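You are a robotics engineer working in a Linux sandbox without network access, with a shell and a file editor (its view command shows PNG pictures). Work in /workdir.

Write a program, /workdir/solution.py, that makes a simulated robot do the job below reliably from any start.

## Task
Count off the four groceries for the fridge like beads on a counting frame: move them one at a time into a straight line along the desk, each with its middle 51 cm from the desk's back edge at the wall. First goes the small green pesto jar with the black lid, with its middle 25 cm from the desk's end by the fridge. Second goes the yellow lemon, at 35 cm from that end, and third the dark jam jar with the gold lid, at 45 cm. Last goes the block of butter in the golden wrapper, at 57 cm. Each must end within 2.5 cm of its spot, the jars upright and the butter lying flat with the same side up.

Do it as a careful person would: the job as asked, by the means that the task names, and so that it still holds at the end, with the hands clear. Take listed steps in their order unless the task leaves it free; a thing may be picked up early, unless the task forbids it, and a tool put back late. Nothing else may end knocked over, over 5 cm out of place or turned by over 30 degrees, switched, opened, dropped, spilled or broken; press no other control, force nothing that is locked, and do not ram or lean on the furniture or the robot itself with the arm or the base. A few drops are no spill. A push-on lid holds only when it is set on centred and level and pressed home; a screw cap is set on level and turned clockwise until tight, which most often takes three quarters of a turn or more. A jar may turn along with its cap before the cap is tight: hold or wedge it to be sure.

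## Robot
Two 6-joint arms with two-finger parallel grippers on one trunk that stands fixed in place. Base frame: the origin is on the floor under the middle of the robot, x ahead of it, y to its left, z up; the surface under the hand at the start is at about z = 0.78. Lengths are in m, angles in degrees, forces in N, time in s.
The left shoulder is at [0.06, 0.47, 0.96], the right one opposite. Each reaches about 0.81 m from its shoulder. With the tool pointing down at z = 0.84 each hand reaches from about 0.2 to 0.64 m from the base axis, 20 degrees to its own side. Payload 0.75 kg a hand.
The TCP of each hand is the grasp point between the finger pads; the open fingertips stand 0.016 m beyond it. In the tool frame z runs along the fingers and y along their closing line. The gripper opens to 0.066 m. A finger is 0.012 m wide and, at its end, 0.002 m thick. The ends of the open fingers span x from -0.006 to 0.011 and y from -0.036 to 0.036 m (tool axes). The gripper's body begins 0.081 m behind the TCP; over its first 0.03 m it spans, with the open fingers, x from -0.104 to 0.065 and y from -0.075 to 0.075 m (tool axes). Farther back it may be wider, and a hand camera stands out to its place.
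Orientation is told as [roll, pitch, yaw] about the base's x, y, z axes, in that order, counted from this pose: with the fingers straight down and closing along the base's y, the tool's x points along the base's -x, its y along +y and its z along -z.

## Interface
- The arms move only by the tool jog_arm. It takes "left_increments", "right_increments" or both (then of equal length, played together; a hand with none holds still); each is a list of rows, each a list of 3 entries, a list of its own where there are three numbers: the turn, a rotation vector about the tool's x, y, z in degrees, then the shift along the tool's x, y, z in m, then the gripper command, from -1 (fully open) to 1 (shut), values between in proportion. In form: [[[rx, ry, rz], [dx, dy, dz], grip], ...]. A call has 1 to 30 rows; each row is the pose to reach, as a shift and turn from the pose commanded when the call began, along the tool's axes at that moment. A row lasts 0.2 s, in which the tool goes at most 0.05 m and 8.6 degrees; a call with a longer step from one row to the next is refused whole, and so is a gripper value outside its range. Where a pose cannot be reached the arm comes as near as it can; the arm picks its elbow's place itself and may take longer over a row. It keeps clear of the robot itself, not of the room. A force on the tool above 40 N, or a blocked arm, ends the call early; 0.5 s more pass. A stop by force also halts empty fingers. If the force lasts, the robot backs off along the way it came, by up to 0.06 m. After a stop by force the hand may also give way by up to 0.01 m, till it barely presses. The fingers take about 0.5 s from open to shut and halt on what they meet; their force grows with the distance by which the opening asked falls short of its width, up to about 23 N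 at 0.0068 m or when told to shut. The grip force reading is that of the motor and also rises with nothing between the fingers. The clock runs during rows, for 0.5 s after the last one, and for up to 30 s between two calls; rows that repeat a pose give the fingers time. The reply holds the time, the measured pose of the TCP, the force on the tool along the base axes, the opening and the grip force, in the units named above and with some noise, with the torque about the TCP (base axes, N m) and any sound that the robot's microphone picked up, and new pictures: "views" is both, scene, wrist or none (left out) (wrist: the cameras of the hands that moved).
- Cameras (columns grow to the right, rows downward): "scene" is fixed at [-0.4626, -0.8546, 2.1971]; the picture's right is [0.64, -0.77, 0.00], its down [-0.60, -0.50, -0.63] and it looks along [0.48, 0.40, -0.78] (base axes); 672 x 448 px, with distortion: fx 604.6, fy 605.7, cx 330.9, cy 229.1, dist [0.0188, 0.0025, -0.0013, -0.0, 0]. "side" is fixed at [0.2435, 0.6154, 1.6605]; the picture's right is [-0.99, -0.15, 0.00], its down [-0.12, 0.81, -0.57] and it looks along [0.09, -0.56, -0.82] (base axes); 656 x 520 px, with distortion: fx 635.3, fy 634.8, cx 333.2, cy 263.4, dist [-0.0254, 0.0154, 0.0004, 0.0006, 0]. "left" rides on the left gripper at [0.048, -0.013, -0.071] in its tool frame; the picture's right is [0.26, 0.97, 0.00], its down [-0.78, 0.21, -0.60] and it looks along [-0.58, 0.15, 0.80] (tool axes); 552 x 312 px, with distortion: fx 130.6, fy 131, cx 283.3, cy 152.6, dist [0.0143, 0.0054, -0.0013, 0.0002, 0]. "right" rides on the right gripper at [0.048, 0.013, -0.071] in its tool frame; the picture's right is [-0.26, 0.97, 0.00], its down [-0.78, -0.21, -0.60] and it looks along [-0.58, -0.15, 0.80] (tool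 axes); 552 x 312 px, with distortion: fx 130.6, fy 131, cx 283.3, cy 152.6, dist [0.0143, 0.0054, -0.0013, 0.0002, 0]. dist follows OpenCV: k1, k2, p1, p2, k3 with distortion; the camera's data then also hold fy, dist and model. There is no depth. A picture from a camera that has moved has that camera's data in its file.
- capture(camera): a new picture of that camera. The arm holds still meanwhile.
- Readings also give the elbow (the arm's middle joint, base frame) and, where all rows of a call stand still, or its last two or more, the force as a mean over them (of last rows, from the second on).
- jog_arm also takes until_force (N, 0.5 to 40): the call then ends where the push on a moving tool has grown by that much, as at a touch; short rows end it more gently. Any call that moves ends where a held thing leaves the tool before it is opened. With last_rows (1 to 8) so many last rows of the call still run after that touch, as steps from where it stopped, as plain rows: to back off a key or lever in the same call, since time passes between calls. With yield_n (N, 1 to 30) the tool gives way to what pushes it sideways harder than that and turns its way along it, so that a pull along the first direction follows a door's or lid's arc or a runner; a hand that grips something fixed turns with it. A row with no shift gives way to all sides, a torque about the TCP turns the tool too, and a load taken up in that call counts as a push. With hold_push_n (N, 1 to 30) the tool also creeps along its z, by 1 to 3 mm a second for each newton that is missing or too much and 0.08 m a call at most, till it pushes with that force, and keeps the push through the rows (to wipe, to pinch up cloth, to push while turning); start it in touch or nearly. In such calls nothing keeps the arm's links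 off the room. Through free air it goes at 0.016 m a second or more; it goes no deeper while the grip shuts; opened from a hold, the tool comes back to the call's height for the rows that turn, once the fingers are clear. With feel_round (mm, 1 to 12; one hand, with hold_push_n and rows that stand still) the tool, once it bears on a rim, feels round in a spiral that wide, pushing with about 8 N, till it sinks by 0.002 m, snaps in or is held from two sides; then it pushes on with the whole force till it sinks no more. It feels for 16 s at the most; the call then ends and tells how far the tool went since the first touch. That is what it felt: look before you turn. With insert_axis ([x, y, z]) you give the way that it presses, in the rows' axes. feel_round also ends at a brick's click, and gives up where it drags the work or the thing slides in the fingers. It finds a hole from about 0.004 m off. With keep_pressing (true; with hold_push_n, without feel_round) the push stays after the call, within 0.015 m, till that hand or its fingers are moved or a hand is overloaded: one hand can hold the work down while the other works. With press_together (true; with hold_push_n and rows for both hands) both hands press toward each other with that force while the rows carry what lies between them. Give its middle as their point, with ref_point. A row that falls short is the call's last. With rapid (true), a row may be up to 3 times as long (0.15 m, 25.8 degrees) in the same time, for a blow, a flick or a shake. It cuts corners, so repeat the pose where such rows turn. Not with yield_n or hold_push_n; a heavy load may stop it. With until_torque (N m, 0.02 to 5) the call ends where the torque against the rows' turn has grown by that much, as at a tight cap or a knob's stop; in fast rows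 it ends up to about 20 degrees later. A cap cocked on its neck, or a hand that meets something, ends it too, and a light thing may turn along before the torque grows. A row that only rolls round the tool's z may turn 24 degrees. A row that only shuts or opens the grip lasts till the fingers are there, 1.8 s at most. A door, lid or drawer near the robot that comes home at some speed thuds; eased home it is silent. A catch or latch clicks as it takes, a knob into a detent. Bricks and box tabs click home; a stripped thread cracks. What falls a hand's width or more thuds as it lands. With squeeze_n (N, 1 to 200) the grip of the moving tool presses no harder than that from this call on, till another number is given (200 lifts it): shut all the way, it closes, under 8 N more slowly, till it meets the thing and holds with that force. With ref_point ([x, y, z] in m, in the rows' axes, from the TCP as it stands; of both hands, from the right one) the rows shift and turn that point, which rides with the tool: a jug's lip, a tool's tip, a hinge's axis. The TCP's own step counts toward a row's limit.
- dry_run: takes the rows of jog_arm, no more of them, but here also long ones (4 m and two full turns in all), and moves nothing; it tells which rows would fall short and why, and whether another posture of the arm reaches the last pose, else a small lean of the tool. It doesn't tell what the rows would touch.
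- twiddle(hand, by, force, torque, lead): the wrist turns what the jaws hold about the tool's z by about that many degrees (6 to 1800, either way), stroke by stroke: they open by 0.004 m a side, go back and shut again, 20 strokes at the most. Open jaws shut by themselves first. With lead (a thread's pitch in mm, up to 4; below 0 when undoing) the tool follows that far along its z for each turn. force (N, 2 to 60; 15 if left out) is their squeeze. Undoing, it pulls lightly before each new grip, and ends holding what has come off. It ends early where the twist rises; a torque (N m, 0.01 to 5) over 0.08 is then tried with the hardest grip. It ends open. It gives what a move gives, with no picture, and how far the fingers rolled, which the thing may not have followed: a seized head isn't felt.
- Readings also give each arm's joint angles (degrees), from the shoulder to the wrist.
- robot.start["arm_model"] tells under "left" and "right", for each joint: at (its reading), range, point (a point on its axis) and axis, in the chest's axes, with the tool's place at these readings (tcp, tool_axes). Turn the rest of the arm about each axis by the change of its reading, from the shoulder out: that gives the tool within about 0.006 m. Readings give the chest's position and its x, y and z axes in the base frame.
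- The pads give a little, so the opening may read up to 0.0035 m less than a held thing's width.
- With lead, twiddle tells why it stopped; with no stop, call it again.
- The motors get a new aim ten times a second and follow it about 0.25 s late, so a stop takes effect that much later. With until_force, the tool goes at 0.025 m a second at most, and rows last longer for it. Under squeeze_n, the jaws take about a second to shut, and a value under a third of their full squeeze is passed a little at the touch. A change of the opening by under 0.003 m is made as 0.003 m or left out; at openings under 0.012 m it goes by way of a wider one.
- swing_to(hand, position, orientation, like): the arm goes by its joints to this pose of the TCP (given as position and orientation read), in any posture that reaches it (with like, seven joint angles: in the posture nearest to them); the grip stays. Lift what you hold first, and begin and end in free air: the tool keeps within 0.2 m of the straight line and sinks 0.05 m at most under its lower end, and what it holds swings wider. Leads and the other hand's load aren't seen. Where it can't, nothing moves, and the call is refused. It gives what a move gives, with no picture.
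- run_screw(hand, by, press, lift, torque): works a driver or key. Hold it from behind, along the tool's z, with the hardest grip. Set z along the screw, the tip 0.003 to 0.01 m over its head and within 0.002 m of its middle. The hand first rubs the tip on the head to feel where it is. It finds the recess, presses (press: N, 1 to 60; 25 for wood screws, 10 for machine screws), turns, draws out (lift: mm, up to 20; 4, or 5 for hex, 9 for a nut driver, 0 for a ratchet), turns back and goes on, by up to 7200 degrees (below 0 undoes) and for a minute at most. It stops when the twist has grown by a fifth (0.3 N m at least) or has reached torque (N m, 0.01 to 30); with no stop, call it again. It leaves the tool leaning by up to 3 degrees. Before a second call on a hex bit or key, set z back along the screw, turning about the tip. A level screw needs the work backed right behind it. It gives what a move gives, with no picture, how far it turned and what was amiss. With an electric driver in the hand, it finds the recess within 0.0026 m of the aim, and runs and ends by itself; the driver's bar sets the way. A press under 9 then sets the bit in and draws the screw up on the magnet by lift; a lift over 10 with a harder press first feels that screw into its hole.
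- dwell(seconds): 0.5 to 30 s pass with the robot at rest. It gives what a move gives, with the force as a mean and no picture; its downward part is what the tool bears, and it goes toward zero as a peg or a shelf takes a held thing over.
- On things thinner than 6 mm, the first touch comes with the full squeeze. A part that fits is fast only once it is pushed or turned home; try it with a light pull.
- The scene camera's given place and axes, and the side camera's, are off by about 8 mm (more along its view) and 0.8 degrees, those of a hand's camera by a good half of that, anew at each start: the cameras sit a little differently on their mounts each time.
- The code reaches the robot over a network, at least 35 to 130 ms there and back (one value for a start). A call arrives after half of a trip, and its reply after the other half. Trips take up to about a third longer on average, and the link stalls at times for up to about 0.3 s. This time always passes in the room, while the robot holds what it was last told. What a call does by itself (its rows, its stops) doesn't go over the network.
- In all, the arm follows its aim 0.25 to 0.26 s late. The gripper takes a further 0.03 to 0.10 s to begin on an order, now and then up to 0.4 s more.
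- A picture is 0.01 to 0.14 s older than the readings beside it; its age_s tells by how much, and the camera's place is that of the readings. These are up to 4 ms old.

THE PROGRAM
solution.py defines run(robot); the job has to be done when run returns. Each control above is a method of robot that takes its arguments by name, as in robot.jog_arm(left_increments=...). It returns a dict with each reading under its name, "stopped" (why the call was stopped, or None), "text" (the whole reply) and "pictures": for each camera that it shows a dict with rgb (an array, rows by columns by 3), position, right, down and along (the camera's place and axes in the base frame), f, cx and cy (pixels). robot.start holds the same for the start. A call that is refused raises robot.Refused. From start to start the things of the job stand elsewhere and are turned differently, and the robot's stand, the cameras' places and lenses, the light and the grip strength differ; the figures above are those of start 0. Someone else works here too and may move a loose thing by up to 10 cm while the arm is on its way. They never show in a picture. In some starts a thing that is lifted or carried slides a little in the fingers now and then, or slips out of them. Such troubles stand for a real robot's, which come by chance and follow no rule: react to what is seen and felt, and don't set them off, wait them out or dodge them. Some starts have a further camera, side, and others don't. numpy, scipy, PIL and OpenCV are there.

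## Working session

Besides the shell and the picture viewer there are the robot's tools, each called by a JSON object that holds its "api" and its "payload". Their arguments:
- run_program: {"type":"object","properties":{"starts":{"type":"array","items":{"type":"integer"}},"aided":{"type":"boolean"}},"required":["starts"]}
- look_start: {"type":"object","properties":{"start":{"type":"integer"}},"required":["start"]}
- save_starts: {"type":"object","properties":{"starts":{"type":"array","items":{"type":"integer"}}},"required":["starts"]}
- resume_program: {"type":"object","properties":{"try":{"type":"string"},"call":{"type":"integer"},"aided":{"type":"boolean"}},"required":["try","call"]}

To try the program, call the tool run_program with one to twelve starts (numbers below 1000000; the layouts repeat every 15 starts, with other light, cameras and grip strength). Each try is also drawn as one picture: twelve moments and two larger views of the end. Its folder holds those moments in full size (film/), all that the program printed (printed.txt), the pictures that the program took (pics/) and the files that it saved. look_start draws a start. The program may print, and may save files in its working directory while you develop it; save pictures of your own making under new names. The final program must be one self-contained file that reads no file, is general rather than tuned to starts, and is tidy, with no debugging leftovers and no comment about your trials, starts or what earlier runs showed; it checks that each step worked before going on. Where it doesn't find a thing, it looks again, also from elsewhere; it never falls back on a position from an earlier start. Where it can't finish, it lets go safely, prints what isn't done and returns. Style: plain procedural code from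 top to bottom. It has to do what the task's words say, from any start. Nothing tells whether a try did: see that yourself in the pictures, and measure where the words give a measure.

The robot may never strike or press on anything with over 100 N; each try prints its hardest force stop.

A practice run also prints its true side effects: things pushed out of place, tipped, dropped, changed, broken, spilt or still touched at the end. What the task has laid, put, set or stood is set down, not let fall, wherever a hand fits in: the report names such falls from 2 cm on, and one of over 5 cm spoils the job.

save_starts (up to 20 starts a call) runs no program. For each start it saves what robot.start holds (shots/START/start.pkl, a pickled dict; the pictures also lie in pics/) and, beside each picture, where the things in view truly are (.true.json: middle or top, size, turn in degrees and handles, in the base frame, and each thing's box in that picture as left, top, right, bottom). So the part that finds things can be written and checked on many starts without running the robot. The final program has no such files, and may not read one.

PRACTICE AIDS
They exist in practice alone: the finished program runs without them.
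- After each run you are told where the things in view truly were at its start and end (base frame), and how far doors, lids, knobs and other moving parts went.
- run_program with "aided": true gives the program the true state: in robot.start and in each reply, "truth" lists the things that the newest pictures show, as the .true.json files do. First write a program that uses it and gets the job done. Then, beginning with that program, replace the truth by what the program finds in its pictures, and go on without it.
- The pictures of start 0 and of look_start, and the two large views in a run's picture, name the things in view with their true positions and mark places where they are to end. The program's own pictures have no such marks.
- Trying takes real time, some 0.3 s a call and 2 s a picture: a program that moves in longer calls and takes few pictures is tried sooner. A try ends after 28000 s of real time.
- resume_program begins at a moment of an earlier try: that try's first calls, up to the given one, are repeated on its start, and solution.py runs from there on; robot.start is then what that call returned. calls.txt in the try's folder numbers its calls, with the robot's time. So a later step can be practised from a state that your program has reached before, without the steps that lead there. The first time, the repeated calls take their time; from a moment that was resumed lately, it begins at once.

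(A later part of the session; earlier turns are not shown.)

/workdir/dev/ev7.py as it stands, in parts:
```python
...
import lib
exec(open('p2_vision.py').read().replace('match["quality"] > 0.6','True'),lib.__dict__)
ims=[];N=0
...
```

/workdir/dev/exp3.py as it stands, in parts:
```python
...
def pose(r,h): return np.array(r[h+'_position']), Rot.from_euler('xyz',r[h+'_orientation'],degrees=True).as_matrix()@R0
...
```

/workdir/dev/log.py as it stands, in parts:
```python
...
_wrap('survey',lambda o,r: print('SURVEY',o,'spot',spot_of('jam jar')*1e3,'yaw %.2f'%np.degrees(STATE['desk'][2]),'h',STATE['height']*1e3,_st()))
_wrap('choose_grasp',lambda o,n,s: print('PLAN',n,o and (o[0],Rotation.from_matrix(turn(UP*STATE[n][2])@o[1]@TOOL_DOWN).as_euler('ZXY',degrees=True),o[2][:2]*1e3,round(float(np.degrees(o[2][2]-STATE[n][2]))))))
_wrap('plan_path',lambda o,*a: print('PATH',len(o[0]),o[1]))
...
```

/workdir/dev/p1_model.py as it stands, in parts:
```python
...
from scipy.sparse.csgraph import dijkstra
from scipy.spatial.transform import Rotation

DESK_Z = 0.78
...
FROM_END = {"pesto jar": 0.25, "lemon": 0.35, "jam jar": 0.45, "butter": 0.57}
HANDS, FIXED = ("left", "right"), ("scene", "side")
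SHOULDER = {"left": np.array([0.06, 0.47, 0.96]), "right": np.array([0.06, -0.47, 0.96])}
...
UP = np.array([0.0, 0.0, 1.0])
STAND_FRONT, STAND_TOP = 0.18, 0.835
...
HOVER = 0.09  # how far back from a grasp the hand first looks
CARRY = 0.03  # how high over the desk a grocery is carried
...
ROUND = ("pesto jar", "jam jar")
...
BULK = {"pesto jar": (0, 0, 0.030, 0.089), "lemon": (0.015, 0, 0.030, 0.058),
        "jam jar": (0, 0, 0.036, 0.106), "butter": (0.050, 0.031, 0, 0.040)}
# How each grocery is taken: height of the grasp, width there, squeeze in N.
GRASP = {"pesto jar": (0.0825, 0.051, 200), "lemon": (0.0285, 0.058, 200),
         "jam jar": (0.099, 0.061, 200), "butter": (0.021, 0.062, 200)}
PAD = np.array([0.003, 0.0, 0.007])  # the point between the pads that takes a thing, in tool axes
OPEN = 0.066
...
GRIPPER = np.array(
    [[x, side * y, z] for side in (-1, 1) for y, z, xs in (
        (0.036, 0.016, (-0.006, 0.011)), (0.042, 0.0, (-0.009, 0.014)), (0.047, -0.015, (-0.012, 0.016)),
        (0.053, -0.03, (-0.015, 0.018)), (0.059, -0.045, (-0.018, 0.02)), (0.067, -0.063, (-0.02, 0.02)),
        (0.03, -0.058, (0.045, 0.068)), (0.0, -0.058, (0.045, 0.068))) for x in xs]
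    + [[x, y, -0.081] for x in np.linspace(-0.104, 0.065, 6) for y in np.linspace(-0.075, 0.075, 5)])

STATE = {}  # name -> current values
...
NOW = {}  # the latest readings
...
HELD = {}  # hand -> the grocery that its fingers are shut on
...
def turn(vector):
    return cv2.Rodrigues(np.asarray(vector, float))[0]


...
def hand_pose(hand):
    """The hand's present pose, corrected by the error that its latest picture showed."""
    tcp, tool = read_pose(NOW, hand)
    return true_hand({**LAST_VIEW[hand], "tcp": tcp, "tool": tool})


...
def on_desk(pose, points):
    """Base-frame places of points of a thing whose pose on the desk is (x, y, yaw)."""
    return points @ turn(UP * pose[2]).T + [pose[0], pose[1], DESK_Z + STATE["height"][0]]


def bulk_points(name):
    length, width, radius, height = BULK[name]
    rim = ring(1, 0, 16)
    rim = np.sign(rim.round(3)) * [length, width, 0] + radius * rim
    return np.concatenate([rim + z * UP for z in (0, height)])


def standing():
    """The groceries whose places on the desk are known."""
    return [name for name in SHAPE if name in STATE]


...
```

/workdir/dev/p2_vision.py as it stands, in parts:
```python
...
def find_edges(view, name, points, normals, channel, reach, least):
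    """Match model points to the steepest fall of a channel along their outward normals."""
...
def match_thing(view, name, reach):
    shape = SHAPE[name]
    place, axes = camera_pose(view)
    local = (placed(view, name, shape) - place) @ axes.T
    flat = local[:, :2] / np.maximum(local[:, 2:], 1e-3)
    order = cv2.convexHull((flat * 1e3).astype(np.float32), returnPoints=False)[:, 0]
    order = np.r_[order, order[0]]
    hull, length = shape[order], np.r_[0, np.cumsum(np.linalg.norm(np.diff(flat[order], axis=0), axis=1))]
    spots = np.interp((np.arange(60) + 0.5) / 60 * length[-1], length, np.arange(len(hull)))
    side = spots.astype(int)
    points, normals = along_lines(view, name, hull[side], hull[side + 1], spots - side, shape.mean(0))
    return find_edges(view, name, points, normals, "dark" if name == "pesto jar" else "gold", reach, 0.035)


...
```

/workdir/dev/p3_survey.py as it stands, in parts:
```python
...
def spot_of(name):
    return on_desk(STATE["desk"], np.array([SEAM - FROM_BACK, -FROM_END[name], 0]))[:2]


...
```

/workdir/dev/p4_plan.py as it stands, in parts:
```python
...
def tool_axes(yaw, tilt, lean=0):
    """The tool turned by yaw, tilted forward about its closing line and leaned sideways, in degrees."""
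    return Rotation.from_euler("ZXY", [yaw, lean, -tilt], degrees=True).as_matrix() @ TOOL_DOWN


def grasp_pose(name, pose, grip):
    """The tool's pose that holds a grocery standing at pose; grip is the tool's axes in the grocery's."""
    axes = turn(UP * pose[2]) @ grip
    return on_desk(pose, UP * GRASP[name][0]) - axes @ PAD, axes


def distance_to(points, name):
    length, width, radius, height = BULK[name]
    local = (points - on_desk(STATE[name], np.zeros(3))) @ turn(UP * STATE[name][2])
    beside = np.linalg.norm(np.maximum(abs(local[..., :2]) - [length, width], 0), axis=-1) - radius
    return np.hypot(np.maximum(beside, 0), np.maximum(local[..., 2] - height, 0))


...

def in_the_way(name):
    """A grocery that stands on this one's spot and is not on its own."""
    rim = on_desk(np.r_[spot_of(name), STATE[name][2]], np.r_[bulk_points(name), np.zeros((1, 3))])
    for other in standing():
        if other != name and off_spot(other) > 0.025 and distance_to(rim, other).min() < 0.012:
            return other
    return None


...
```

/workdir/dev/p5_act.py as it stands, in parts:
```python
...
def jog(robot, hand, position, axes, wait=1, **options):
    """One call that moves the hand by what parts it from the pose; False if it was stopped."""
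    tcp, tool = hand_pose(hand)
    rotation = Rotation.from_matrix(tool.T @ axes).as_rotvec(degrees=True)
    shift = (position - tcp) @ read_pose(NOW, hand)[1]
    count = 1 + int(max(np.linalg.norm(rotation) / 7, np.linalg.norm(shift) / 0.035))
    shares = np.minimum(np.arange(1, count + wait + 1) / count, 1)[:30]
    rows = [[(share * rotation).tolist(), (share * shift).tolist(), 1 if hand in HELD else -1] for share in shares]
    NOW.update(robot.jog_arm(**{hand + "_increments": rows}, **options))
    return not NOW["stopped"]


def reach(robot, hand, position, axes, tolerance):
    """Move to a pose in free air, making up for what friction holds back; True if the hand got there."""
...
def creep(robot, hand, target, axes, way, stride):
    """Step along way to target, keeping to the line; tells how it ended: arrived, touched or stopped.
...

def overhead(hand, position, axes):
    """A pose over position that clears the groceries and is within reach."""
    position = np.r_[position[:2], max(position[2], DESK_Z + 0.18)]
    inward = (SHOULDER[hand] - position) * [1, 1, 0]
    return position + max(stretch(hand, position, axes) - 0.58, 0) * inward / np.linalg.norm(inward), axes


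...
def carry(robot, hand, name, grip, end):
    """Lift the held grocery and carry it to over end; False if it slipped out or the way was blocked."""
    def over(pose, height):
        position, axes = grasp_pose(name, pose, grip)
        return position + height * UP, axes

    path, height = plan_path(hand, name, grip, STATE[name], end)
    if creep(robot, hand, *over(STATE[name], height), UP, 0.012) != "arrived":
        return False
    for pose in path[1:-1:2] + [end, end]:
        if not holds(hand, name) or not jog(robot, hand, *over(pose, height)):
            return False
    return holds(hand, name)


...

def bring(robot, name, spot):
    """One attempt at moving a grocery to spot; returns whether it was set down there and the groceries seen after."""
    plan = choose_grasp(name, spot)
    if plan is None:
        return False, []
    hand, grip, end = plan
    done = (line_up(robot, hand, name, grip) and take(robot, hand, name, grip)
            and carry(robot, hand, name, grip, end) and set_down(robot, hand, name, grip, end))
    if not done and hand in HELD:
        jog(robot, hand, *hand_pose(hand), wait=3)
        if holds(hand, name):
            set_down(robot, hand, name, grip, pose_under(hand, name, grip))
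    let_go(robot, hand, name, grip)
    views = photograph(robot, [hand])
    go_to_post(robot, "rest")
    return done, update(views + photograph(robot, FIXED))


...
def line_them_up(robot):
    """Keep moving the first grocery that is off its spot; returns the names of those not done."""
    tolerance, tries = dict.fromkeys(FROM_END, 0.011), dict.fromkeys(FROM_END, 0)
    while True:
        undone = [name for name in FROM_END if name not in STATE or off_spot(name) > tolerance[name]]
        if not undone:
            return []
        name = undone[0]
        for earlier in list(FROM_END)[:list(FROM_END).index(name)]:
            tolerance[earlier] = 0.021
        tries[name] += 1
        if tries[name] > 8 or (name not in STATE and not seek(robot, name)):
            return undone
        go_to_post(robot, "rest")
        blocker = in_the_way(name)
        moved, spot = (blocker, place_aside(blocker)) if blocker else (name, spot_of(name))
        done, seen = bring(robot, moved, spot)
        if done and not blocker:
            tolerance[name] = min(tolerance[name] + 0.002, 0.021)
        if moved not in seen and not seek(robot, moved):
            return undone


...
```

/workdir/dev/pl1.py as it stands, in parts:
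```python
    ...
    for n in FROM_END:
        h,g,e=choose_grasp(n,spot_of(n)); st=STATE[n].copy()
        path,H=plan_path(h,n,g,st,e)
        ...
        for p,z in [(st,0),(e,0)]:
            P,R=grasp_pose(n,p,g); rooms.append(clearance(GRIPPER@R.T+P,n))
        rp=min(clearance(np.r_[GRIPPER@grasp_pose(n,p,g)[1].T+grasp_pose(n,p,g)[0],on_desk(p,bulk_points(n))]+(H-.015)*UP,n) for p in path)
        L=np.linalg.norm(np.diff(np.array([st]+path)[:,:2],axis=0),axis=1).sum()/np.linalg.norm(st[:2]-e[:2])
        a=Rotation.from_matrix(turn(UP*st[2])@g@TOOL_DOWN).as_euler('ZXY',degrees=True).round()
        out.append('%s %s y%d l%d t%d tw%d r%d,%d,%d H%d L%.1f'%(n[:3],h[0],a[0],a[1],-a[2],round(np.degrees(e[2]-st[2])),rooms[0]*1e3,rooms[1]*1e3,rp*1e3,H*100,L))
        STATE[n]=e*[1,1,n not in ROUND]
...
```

View /workdir/viz/a.png

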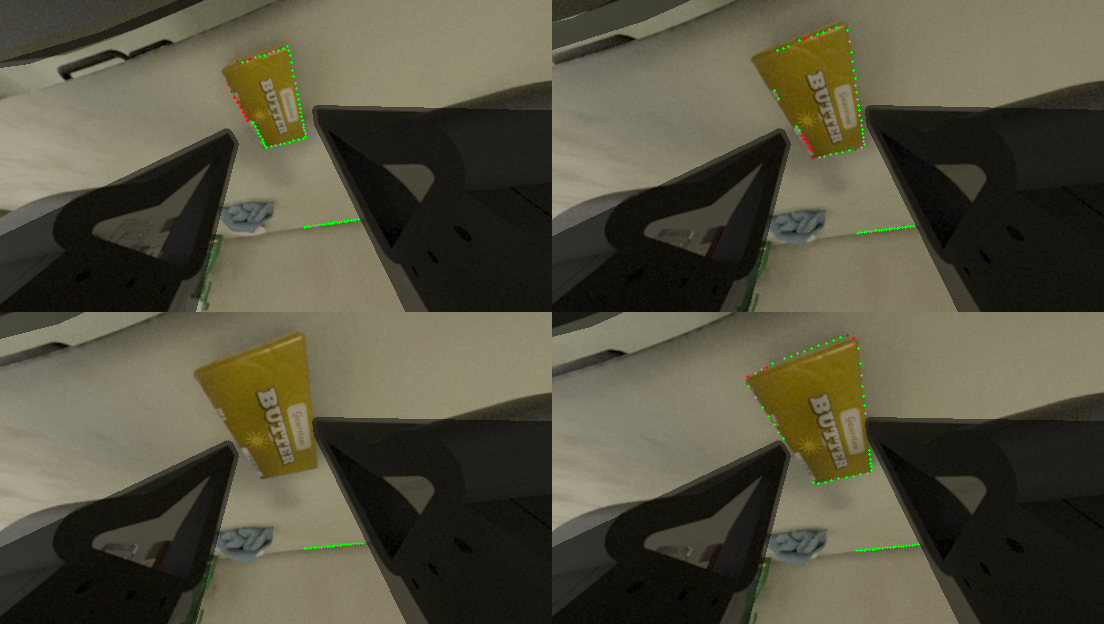

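```bash
cd /workdir/dev; cat > ed.py <<'E'
def sub(f,*pairs):
    s=open('/workdir/dev/'+f).read()
    for a,b in pairs:
        assert s.count(a)==1,(f,s.count(a),a); s=s.replace(a,b)
    open('/workdir/dev/'+f,'w').write(s)
def between(f,a,b,new):
    s=open('/workdir/dev/'+f).read(); i=s.index(a); j=s.index(b,i) if b else len(s)
    open('/workdir/dev/'+f,'w').write(s[:i]+new+s[j:])
E
python - <<'E'
from ed import *
sub('p1_model.py',('(0.0285, 0.058, 200)','(0.0285, 0.058, 15)'),('(0.021, 0.062, 200)','(0.021, 0.062, 11)'),
('''    + [[x, y, -0.081] for x in np.linspace(-0.104, 0.065, 6) for y in np.linspace(-0.075, 0.075, 5)])''',
'''    + [[x, y, -0.081] for x in np.linspace(-0.104, 0.065, 6) for y in np.linspace(-0.075, 0.075, 5)]
    + [[0.065, y, z] for y in (-0.05, 0, 0.05) for z in (-0.12, -0.16, -0.2)])'''),
('PAD = np','''# Joint friction reads as a force that grows with stretch and load, and stops the arm at 40 N.
EASY_STRETCH = {"pesto jar": 0.53, "lemon": 0.54, "jam jar": 0.51, "butter": 0.53}
PAD = np'''))
between('p4_plan.py','def distance_to','def in_the_way','''def box_distance(beside, above):
    """The distance from a solid, negative inside it, given the distances from its side and its top."""
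    return np.hypot(np.maximum(beside, 0), np.maximum(above, 0)) + np.minimum(np.maximum(beside, above), 0)


def distance_to(points, name):
    length, width, radius, height = BULK[name]
    x, y, z = np.moveaxis((points - on_desk(STATE[name], np.zeros(3))) @ turn(UP * STATE[name][2]), -1, 0)
    return box_distance(box_distance(abs(x) - length, abs(y) - width) - radius, z - height)


def clearance(points, name):
    """The least distance of each set of points from the robot's stand and the groceries other than name."""
    stand = box_distance(points[..., 0] - STAND_FRONT, points[..., 2] - STAND_TOP)
    return np.min([stand] + [distance_to(points, other) for other in standing() if other != name], 0).min(-1)


def posture(hand, position, axes):
    """The arm's stretch from shoulder to wrist (0.6 m at the most) and the wrist's bend in degrees."""
    wrist = position - 0.2 * axes[..., 2] - SHOULDER[hand]
    stretch = np.linalg.norm(wrist, axis=-1, keepdims=True)
    raised = UP - wrist * wrist[..., 2:] / stretch ** 2
    raised /= np.linalg.norm(raised, axis=-1, keepdims=True)
    forearm = wrist / 2 - raised * np.sqrt(np.maximum(0.303 ** 2 - stretch ** 2 / 4, 0))
    return stretch[..., 0], np.degrees(np.arccos(np.clip((forearm * axes[..., 2]).sum(-1) / 0.303, -1, 1)))


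def strain(hand, name, position, axes):
    """A cost for holding a grocery with the arm stretched far or the wrist nearly straight."""
    stretch, bend = posture(hand, position, axes)
    return (np.maximum(stretch - EASY_STRETCH[name], 0) / 0.012) ** 2 + (np.maximum(25 - bend, 0) / 6) ** 2


def bearing(vector):
    return np.degrees(np.arctan2(vector[1], vector[0]))


def awkwardness(hand, name, pose, grip):
    """A cost for taking or leaving a grocery at pose: strain, twist of the wrist and tight spaces."""
    position, axes = grasp_pose(name, pose, grip)
    yaw = bearing(np.cross(axes[:, 1], UP))
    twist = yaw - bearing(position - SHOULDER[hand])
    way = position - np.array([[0], [0.02], [0.04], [HOVER]]) * axes[:, 2]
    if posture(hand, way, axes)[0].max() > 0.592 or abs(yaw) > 140 or abs(twist) > 125:
        return np.inf
    room = clearance(GRIPPER @ axes.T + way[:, None], name).min()
    return strain(hand, name, position + CARRY * UP, axes) + (twist / 80) ** 2 + (max(0.025 - room, 0) / 0.008) ** 3


def choose_grasp(name, spot, failed):
    """The hand, grip and final pose that bring a grocery to spot most easily; None if it is out of reach.

    Grips like those in failed, a list of (hand, grip), are avoided.
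    """
    start, best = STATE[name], (np.inf, None)
    yaws = range(-135, 136, 15) if name in ROUND else (0, 180)
    leans = (0, -10, 10, -20, 20, -27, 27) if name == "lemon" else (0,)
    for tilt, hand, yaw, lean in itertools.product(range(0, 71 if name in ROUND else 51, 5), HANDS, yaws, leans):
        grip = tool_axes(yaw, tilt, lean)
        taking = awkwardness(hand, name, start, grip) + (tilt / 22) ** 2 + (lean / 15) ** 2
        taking += sum(2 * np.exp(-8 * np.linalg.norm(grip - other) ** 2) for used, other in failed if used == hand)
        for twist in np.radians(range(-90, 91, 15)):
            if taking >= best[0]:
                break
            end = np.r_[spot, start[2] + twist]
            crowding = max(0.02 - clearance(on_desk(end, bulk_points(name)), name), 0) / 0.008
            cost = taking + awkwardness(hand, name, end, grip) + crowding ** 2
            cost += (twist / (2.0 if name in ROUND else 0.5)) ** 2
            cost += strain(hand, name, *grasp_pose(name, (start + end) / 2, grip)) / 2
            if cost < best[0]:
                best = (cost, (hand, grip, end))
    return best[1]


def plan_path(hand, name, grip, start, end):
    """Poses that take a held grocery from start to end, and their height: low and round the others if possible."""
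    xs = np.arange(min(start[0], end[0] - 0.12), max(start[0], end[0]) + 0.16, 0.01)
    ys = np.arange(min(start[1], end[1]) - 0.08, max(start[1], end[1]) + 0.1, 0.01)
    cells = np.stack(np.meshgrid(xs, ys, indexing="ij"), -1).reshape(-1, 2)
    behind, ahead = (np.linalg.norm(cells - pose[:2], axis=1) for pose in (start, end))
    yaws = start[2] + (end[2] - start[2]) * behind / np.maximum(behind + ahead, 1e-6)
    turns = Rotation.from_rotvec(yaws[:, None] * UP).as_matrix()
    tcp = UP * GRASP[name][0] - grip @ PAD
    points = np.vstack([tcp, GRIPPER @ grip.T + tcp, bulk_points(name)]) @ turns.transpose(0, 2, 1)
    points += np.c_[cells, np.full(len(cells), DESK_Z)][:, None]
    here, there = KDTree(cells).query_pairs(0.025, output_type="ndarray").T
    best = (np.inf, None)
    for height, penalty in ((CARRY, 0), (CARRY + 0.06, 1.0), (CARRY + 0.11, 2.0)):
        room = clearance(points + (height - 0.015) * UP, name)
        toll = 1 + (np.maximum(0.04 - room, 0) / 0.015) ** 4
        toll += strain(hand, name, points[:, 0] + height * UP, turns @ grip) / 4
        lengths = np.linalg.norm(cells[here] - cells[there], axis=1) * (toll[here] + toll[there]) / 2
        graph = coo_matrix((lengths, (here, there)), shape=(len(cells), len(cells)))
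        costs, towards = dijkstra(graph, directed=False, indices=ahead.argmin(), return_predecessors=True)
        path = [behind.argmin()]
        while towards[path[-1]] >= 0:
            path.append(towards[path[-1]])
        if costs[path[0]] + penalty < best[0]:
            best = (costs[path[0]] + penalty, ([np.r_[cells[i], yaws[i]] for i in path[1:-1]] + [end], height))
    return best[1]


''')
sub('p1_model.py',('from scipy.spatial.transform','from scipy.spatial import KDTree\nfrom scipy.spatial.transform'))
sub('p5_act.py',('stretch(hand, position, axes) - 0.58','posture(hand, position, axes)[0] - 0.58'),
('''def overhead(''','''def start_rising(robot, hand):
    """Turn the shoulder alone until it overcomes its friction, so that the hand then rises without a swerve."""
    first = NOW[hand + "_joint angles"][1]
    for _ in range(9):
        tcp, tool = hand_pose(hand)
        axis = np.cross(tcp - 0.2 * tool[:, 2] - SHOULDER[hand], UP)
        swing = turn(np.radians(0.8) * axis / np.linalg.norm(axis))
        if not jog(robot, hand, SHOULDER[hand] + swing @ (tcp - SHOULDER[hand]), swing @ tool):
            return False
        if NOW[hand + "_joint angles"][1] < first - 0.25:
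            break
    return True


def overhead('''),
('''    if creep(robot, hand, *over(STATE[name], height), UP, 0.012) != "arrived":''','''    if not start_rising(robot, hand) or creep(robot, hand, *over(STATE[name], height), UP, 0.012) != "arrived":'''),
('path[1:-1:2] + [end, end]','path + [end]'),
('''    tcp, tool = hand_pose(hand)
    creep(robot, hand, tcp - 0.03''','''    tcp, tool = hand_pose(hand)
    start_rising(robot, hand)
    creep(robot, hand, tcp - 0.03'''),
('def bring(robot, name, spot):','def bring(robot, name, spot, failed):'),('choose_grasp(name, spot)','choose_grasp(name, spot, failed)'),
('''    if not done and hand in HELD:''','''    if not done:
        failed.append((hand, grip))
    if not done and hand in HELD:'''),
('bring(robot, moved, spot)','bring(robot, moved, spot, failed[moved])'),
('''dict.fromkeys(FROM_END, 0)
''','''dict.fromkeys(FROM_END, 0)
    failed = {name: [] for name in FROM_END}
'''))
sub('p2_vision.py',('''    return find_edges(view, name, points, normals, "dark" if name == "pesto jar" else "gold", reach, 0.035)''',
'''    channel = "dark" if name == "pesto jar" else "yellow" if reach > 4 else "gold"  # yellow is blind to print
    return find_edges(view, name, points, normals, channel, reach, 0.035)'''))
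sub('log.py',('lambda o,n,s: print','lambda o,n,s,f: print'))
sub('pl1.py',('spot_of(n))','spot_of(n),[])'),("rooms.append(clearance(GRIPPER@R.T+P,n))","rooms.append(clearance(GRIPPER@R.T+P,n))\n        po=np.array([posture(h,grasp_pose(n,p,g)[0]+H*UP,grasp_pose(n,p,g)[1]) for p in [st]+path])"),
 ("H%d L%.1f'","H%d L%.1f s%d b%d'"),("H*100,L))","H*100,L,po[:,0].max()*1e3,po[:,1].min()))"))
E
python pl1.py; python rp.py 007_start4 290 292 294 313
```

```text
0 pes l y-60 l0 t0 tw15 r67,145,75 H3 L1.0 s510 b72 | lem r y90 l0 t20 tw0 r46,56,24 H3 L1.0 s540 b36 | jam r y30 l0 t50 tw-15 r81,35,19 H3 L1.1 s524 b20 | but r y0 l0 t15 tw30 r34,18,30 H3 L1.0 s383 b26 0.6s
1 pes l y-60 l0 t0 tw15 r84,161,100 H3 L1.0 s490 b68 | lem r y90 l27 t20 tw-45 r3,39,13 H3 L1.1 s552 b49 | jam r y30 l0 t20 tw15 r109,44,24 H3 L1.0 s503 b48 | but r y0 l0 t25 tw15 r61,19,27 H3 L1.0 s392 b29 0.9s
2 pes r y30 l0 t35 tw15 r42,106,57 H3 L1.0 s530 b25 | lem r y90 l20 t15 tw-15 r13,56,24 H3 L1.1 s539 b53 | jam r y30 l0 t5 tw15 r160,41,20 H3 L1.0 s507 b66 | but r y0 l0 t10 tw30 r22,13,25 H3 L1.0 s371 b34 1.0s
3 pes l y-60 l0 t0 tw15 r63,149,80 H3 L1.0 s523 b72 | lem r y90 l0 t20 tw0 r25,56,24 H3 L1.0 s540 b45 | jam r y30 l0 t30 tw15 r100,44,19 H3 L1.0 s501 b32 | but r y0 l0 t20 tw30 r102,22,35 H3 L1.0 s365 b27 0.6s
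4 pes l y-60 l0 t25 tw0 r33,127,51 H3 L1.0 s528 b39 | lem r y90 l27 t10 tw-30 r2,32,12 H3 L1.1 s540 b62 | jam r y30 l0 t0 tw15 r121,41,22 H3 L1.0 s501 b72 | but r y0 l0 t10 tw30 r22,13,25 H3 L1.0 s371 b31 0.8s
5 pes l y-60 l0 t5 tw15 r84,128,103 H3 L1.0 s516 b65 | lem r y90 l0 t35 tw-45 r29,16,16 H3 L1.2 s548 b16 | jam r y45 l0 t25 tw0 r97,44,24 H3 L1.0 s515 b44 | but r y0 l0 t20 tw30 r112,22,35 H3 L1.0 s435 b27 0.9s
6 pes l y-60 l0 t0 tw15 r61,161,70 H3 L1.0 s507 b68 | lem r y90 l20 t30 tw-30 r22,45,28 H3 L1.0 s539 b41 | jam r y45 l0 t20 tw0 r164,43,21 H3 L1.0 s503 b48 | but r y0 l0 t10 tw30 r22,13,25 H3 L1.0 s434 b33 1.0s
7 pes l y-60 l0 t5 tw0 r101,140,127 H3 L1.0 s522 b65 | lem r y90 l-10 t0 tw0 r32,26,24 H3 L1.0 s538 b47 | jam r y30 l0 t0 tw15 r108,41,19 H3 L1.0 s501 b70 | but r y0 l0 t15 tw30 r61,18,30 H3 L1.0 s353 b28 0.6s
8 pes l y-60 l0 t0 tw15 r48,97,44 H3 L1.0 s510 b72 | lem r y90 l0 t20 tw0 r83,56,24 H3 L1.0 s540 b42 | jam r y30 l0 t40 tw-15 r153,35,19 H3 L1.0 s520 b27 | but r y0 l0 t15 tw30 r132,18,30 H3 L1.0 s383 b31 0.6s
9 pes l y-60 l0 t15 tw15 r47,127,46 H3 L1.0 s524 b50 | lem r y90 l-10 t15 tw-30 r55,35,28 H3 L1.0 s544 b32 | jam r y45 l0 t25 tw0 r73,43,21 H3 L1.1 s502 b40 | but r y0 l0 t15 tw30 r43,18,30 H3 L1.0 s383 b32 0.8s
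10 pes l y-60 l0 t40 tw-15 r80,169,90 H3 L1.0 s528 b28 | lem r y90 l0 t25 tw-15 r19,55,25 H3 L1.0 s547 b43 | jam r y30 l0 t35 tw15 r124,44,20 H3 L1.0 s502 b27 | but r y0 l0 t15 tw30 r117,18,30 H3 L1.0 s421 b32 1.1s
11 pes r y60 l0 t40 tw0 r32,116,47 H3 L1.0 s538 b24 | lem r y90 l0 t15 tw-15 r32,47,25 H3 L1.0 s542 b51 | jam r y30 l0 t25 tw15 r112,43,20 H3 L1.0 s510 b40 | but r y0 l0 t15 tw30 r133,18,30 H3 L1.0 s394 b31 0.9s
12 pes l y-45 l0 t0 tw0 r115,135,135 H3 L1.0 s506 b67 | lem l y-90 l10 t10 tw45 r46,19,23 H3 L1.0 s527 b53 | jam r y45 l0 t25 tw0 r114,48,24 H3 L1.0 s515 b40 | but r y0 l0 t25 tw15 r83,19,27 H3 L1.0 s425 b25 0.9s
13 pes l y-45 l0 t20 tw0 r76,169,88 H3 L1.0 s535 b43 | lem r y90 l20 t30 tw-45 r21,38,20 H3 L1.0 s554 b39 | jam r y45 l0 t50 tw30 r173,58,24 H3 L1.0 s514 b22 | but r y0 l0 t15 tw30 r26,18,30 H3 L1.0 s452 b38 0.8s
14 pes l y-60 l0 t0 tw15 r56,161,69 H3 L1.0 s491 b67 | lem r y90 l0 t30 tw-15 r32,54,25 H3 L1.0 s540 b28 | jam r y45 l0 t20 tw0 r168,42,19 H3 L1.0 s503 b50 | but r y0 l0 t10 tw30 r18,13,25 H3 L1.0 s434 b34 0.9s
stopped (28, 'jog_arm')
[('jam jar', None, 60, np.int64(60), 0.83, np.float64(-0.14), True), ('lemon', None, 45, np.int64(45), 0.85, np.float64(0.13), True), ('pesto jar', None, 57, np.int64(60), 0.95, np.float64(-0.42), True)]
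stopped (28, 'jog_arm')
[('jam jar', None, 60, np.int64(60), 0.83, np.float64(-0.14), True), ('lemon', None, 45, np.int64(45), 0.85, np.float64(0.13), True), ('pesto jar', None, 57, np.int64(60), 0.95, np.float64(-0.42), True)]
stopped (28, 'jog_arm')
[('jam jar', None, 60, np.int64(60), 0.83, np.float64(-0.14), True), ('lemon', None, 45, np.int64(45), 0.85, np.float64(0.13), True), ('pesto jar', None, 57, np.int64(60), 0.95, np.float64(-0.42), True)]
stopped (28, 'jog_arm')
[('jam jar', None, 60, np.int64(60), 0.83, np.float64(-0.14), True), ('lemon', None, 45, np.int64(45), 0.85, np.float64(0.13), True), ('pesto jar', None, 57, np.int64(60), 0.95, np.float64(-0.42), True)]
```

```bash
cd /workdir; ls; ls dev runs; wc -l dev/p*.py; cat dev/mk.sh; cat dev/p1_model.py
```

```text
dev
mont.py
pics
runs
shots
solution.py
start0
viz
dev:
ed.py
ev1.py
ev2.py
ev3.py
ev4.py
ev5.py
ev6.py
ev7.py
exp1.py
exp2.py
exp3.py
fing.py
fr1.py
fr2.py
lg.sh
lib.py
log.py
mk.sh
p1_model.py
p2_vision.py
p3_survey.py
p4_plan.py
p5_act.py
pl1.py
rp.py
util.py
v1.py
v2.py
v3.py
v4.py
v5.py
vis.py

runs:
002_start0
004_start1
004_start11
004_start13
004_start2
004_start3
004_start4
004_start7
004_start8
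005_start1
006_start3
007_start0
007_start1
007_start11
007_start4
  192 dev/p1_model.py
  282 dev/p2_vision.py
  127 dev/p3_survey.py
  136 dev/p4_plan.py
  263 dev/p5_act.py
   16 dev/pl1.py
 1016 total
#!/bin/sh
cd /workdir; if [ "$1" = final ]; then cat dev/p[0-9]_*.py > solution.py; else cat dev/p[0-9]_*.py dev/log.py > solution.py; fi; python -c "import ast;ast.parse(open('solution.py').read())"; wc -l solution.py
"""Line up the pesto jar, the lemon, the jam jar and the butter along the desk.

The program keeps one estimate, STATE, of the desk's corner, the groceries and the errors of
the cameras and hands, and fits it to outlines in the pictures. Each grocery is then taken under
the hand camera, carried round the others, set down and measured before the next one is begun.
"""
import itertools

import cv2
import numpy as np
from scipy.sparse import coo_matrix
from scipy.sparse.csgraph import dijkstra
from scipy.spatial import KDTree
from scipy.spatial.transform import Rotation

DESK_Z = 0.78
FROM_BACK = 0.51
FROM_END = {"pesto jar": 0.25, "lemon": 0.35, "jam jar": 0.45, "butter": 0.57}
HANDS, FIXED = ("left", "right"), ("scene", "side")
SHOULDER = {"left": np.array([0.06, 0.47, 0.96]), "right": np.array([0.06, -0.47, 0.96])}
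TOOL_DOWN = np.diag([-1.0, 1.0, -1.0])
UP = np.array([0.0, 0.0, 1.0])
STAND_FRONT, STAND_TOP = 0.18, 0.835
SEAM = 0.005  # the wall's trim hides this much of the desk's back edge
HOVER = 0.09  # how far back from a grasp the hand first looks
CARRY = 0.03  # how high over the desk a grocery is carried
# Places to look from: x, y, z, yaw and tilt of each hand.
POSTS = {"rest": {"left": (0.30, 0.42, 1.06, -10, 0), "right": (0.24, -0.70, 1.05, -20, 0)},
         "close": {"left": (0.30, 0.12, 1.04, -60, 0), "right": (0.30, -0.36, 1.04, 50, 0)},
         "near": {"left": (0.42, 0.18, 1.09, -30, 10), "right": (0.42, -0.30, 1.09, 20, 10)},
         "far": {"left": (0.68, 0.28, 1.00, -15, 45), "right": (0.68, -0.30, 1.00, 15, 45)}}


def ring(radius, z, count=36):
    angle = np.linspace(0, 2 * np.pi, count, endpoint=False)
    return np.c_[radius * np.cos(angle), radius * np.sin(angle), np.full(count, z)]


# The part of each grocery that is outlined in pictures, with z counted from the desk top.
SHAPE = {
    "pesto jar": np.r_[ring(0.025, 0.0765), ring(0.025, 0.087), ring(0.0235, 0.089)],
    "lemon": np.concatenate([ring(np.cos(a), np.sin(a), 24) for a in np.linspace(-1.4, 1.4, 11)])
    * [0.040, 0.0292, 0.0288] + [0, 0, 0.0285],
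    "jam jar": np.r_[ring(0.0305, 0.093), ring(0.0305, 0.104), ring(0.0285, 0.106)],
    "butter": np.array([[x, y, z] for x in (-0.0495, 0.0495) for y in (-0.0305, 0.0305) for z in (0.001, 0.0395)]),
}
ROUND = ("pesto jar", "jam jar")
SEARCH_ORDER = ("jam jar", "lemon", "butter", "pesto jar")
WHOLE_DESK = (np.array([0.42, -0.15, 0.0]), 0.55)
# Each grocery's bulk as a rounded box: half length, half width, radius of the rounding, height.
BULK = {"pesto jar": (0, 0, 0.030, 0.089), "lemon": (0.015, 0, 0.030, 0.058),
        "jam jar": (0, 0, 0.036, 0.106), "butter": (0.050, 0.031, 0, 0.040)}
# How each grocery is taken: height of the grasp, width there, squeeze in N.
GRASP = {"pesto jar": (0.0825, 0.051, 200), "lemon": (0.0285, 0.058, 15),
         "jam jar": (0.099, 0.061, 200), "butter": (0.021, 0.062, 11)}
# Joint friction reads as a force that grows with stretch and load, and stops the arm at 40 N.
EASY_STRETCH = {"pesto jar": 0.53, "lemon": 0.54, "jam jar": 0.51, "butter": 0.53}
PAD = np.array([0.003, 0.0, 0.007])  # the point between the pads that takes a thing, in tool axes
OPEN = 0.066

# Outline of an open finger as its hand's camera sees it, in tool axes: inner edge, tip, outer edge.
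FINGER = np.array([[-0.0145, 0.036, -0.025], [-0.0005, 0.0324, 0.016], [0.0094, 0.0326, 0.016],
                   [0.0155, 0.0467, -0.015]])

# Points on the outside of the open gripper and its camera, in tool axes.
GRIPPER = np.array(
    [[x, side * y, z] for side in (-1, 1) for y, z, xs in (
        (0.036, 0.016, (-0.006, 0.011)), (0.042, 0.0, (-0.009, 0.014)), (0.047, -0.015, (-0.012, 0.016)),
        (0.053, -0.03, (-0.015, 0.018)), (0.059, -0.045, (-0.018, 0.02)), (0.067, -0.063, (-0.02, 0.02)),
        (0.03, -0.058, (0.045, 0.068)), (0.0, -0.058, (0.045, 0.068))) for x in xs]
    + [[x, y, -0.081] for x in np.linspace(-0.104, 0.065, 6) for y in np.linspace(-0.075, 0.075, 5)]
    + [[0.065, y, z] for y in (-0.05, 0, 0.05) for z in (-0.12, -0.16, -0.2)])

STATE = {}  # name -> current values
PRIOR = {}  # name -> (expected values, their spread)
NOW = {}  # the latest readings
LAST_VIEW = {}  # hand -> the latest picture of its camera
PICTURE_NUMBERS = itertools.count()
HELD = {}  # hand -> the grocery that its fingers are shut on
DRAG = {}  # hand -> the upward force that friction shows while it sinks through free air


# ---------------------------------------------------------------- geometry and estimation

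def turn(vector):
    return cv2.Rodrigues(np.asarray(vector, float))[0]


def declare(name, values, spread):
    STATE[name] = np.array(values, float)
    PRIOR[name] = (np.array(values, float), np.array(spread, float))


def read_pose(reading, hand):
    rotation = Rotation.from_euler("xyz", reading[hand + "_orientation"], degrees=True)
    return np.array(reading[hand + "_position"]), rotation.as_matrix() @ TOOL_DOWN


def true_hand(view):
    """The pose of the hand that took this picture, corrected by its estimated error."""
    error = STATE[view["error"]]
    return view["tcp"] + error[:3], turn(error[3:]) @ view["tool"]


def hand_pose(hand):
    """The hand's present pose, corrected by the error that its latest picture showed."""
    tcp, tool = read_pose(NOW, hand)
    return true_hand({**LAST_VIEW[hand], "tcp": tcp, "tool": tool})


def camera_pose(view):
    """The camera's corrected place and axes (rows: right, down, along)."""
    error = STATE[view["camera"]]
    place, axes = view["place"] + error[:3] @ view["axes"], turn(error[3:]) @ view["axes"]
    if view["camera"] not in HANDS:
        return place, axes
    tcp, tool = true_hand(view)
    return tcp + tool @ place, axes @ tool.T


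def project(view, points):
    """Pixels of base-frame points; those behind the camera land far outside the picture."""
    place, axes = camera_pose(view)
    local = (points - place) @ axes.T
    depth = np.maximum(local[..., 2], 1e-3)
    x, y = np.clip(local[..., 0] / depth, -6, 6), np.clip(local[..., 1] / depth, -6, 6)
    k1, k2, p1, p2, k3 = view["dist"]
    r = x * x + y * y
    scale = 1 + r * (k1 + r * (k2 + r * k3))
    return np.stack([x * scale + 2 * p1 * x * y + p2 * (r + 2 * x * x),
                     y * scale + 2 * p2 * x * y + p1 * (r + 2 * y * y)], -1) * view["f"] + view["centre"]


def on_desk(pose, points):
    """Base-frame places of points of a thing whose pose on the desk is (x, y, yaw)."""
    return points @ turn(UP * pose[2]).T + [pose[0], pose[1], DESK_Z + STATE["height"][0]]


def bulk_points(name):
    length, width, radius, height = BULK[name]
    rim = ring(1, 0, 16)
    rim = np.sign(rim.round(3)) * [length, width, 0] + radius * rim
    return np.concatenate([rim + z * UP for z in (0, height)])


def standing():
    """The groceries whose places on the desk are known."""
    return [name for name in SHAPE if name in STATE]


def placed(view, name, points):
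    if name != "fingers":
        return on_desk(STATE[name], points)
    tcp, tool = true_hand(view)
    return points @ tool.T + tcp


def misfit(match):
    """How far, in pixels, the model's outline lies from the edges found for it."""
    pixels = project(match["view"], placed(match["view"], match["name"], match["points"]))
    return ((pixels - match["edges"]) * match["normals"]).sum(1)


def solve(matches, free, rounds=6):
    """Adjust the named parts of STATE to the matches and their priors, discounting outliers."""
    ends = np.cumsum([len(STATE[name]) for name in free])
    slots = {name: np.arange(end - len(STATE[name]), end) for name, end in zip(free, ends)}
    for _ in range(rounds):
        stiffness = np.concatenate([PRIOR[name][1] ** -2.0 for name in free])
        normal = np.diag(stiffness)
        pull = stiffness * np.concatenate([PRIOR[name][0] - STATE[name] for name in free])
        for match in matches:
            view = match["view"]
            names = [n for n in (view["camera"], view.get("error"), match["name"], "height") if n in slots]
            if not names:
                continue
            error, slopes = misfit(match), []
            for name in names:
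                for i in range(len(STATE[name])):
                    STATE[name][i] += 1e-5
                    slopes.append((misfit(match) - error) / 1e-5)
                    STATE[name][i] -= 1e-5
            slopes, index = np.array(slopes), np.concatenate([slots[name] for name in names])
            if match["name"] in SHAPE:  # blur may swell or shrink a whole outline a little
                slopes, error = slopes - 0.6 * slopes.mean(1, keepdims=True), error - 0.6 * np.median(error)
            width = max(0.35 * match["reach"], 1.5 * np.median(abs(error)))
            weight = min(1, 12 / len(error)) / width ** 2 / (1 + (error / width) ** 2) * 2
            normal[np.ix_(index, index)] += (slopes * weight) @ slopes.T
            pull[index] -= (slopes * weight) @ error
        step = np.linalg.solve(normal, pull)
        for name in free:
            STATE[name] = STATE[name] + step[slots[name]]
```

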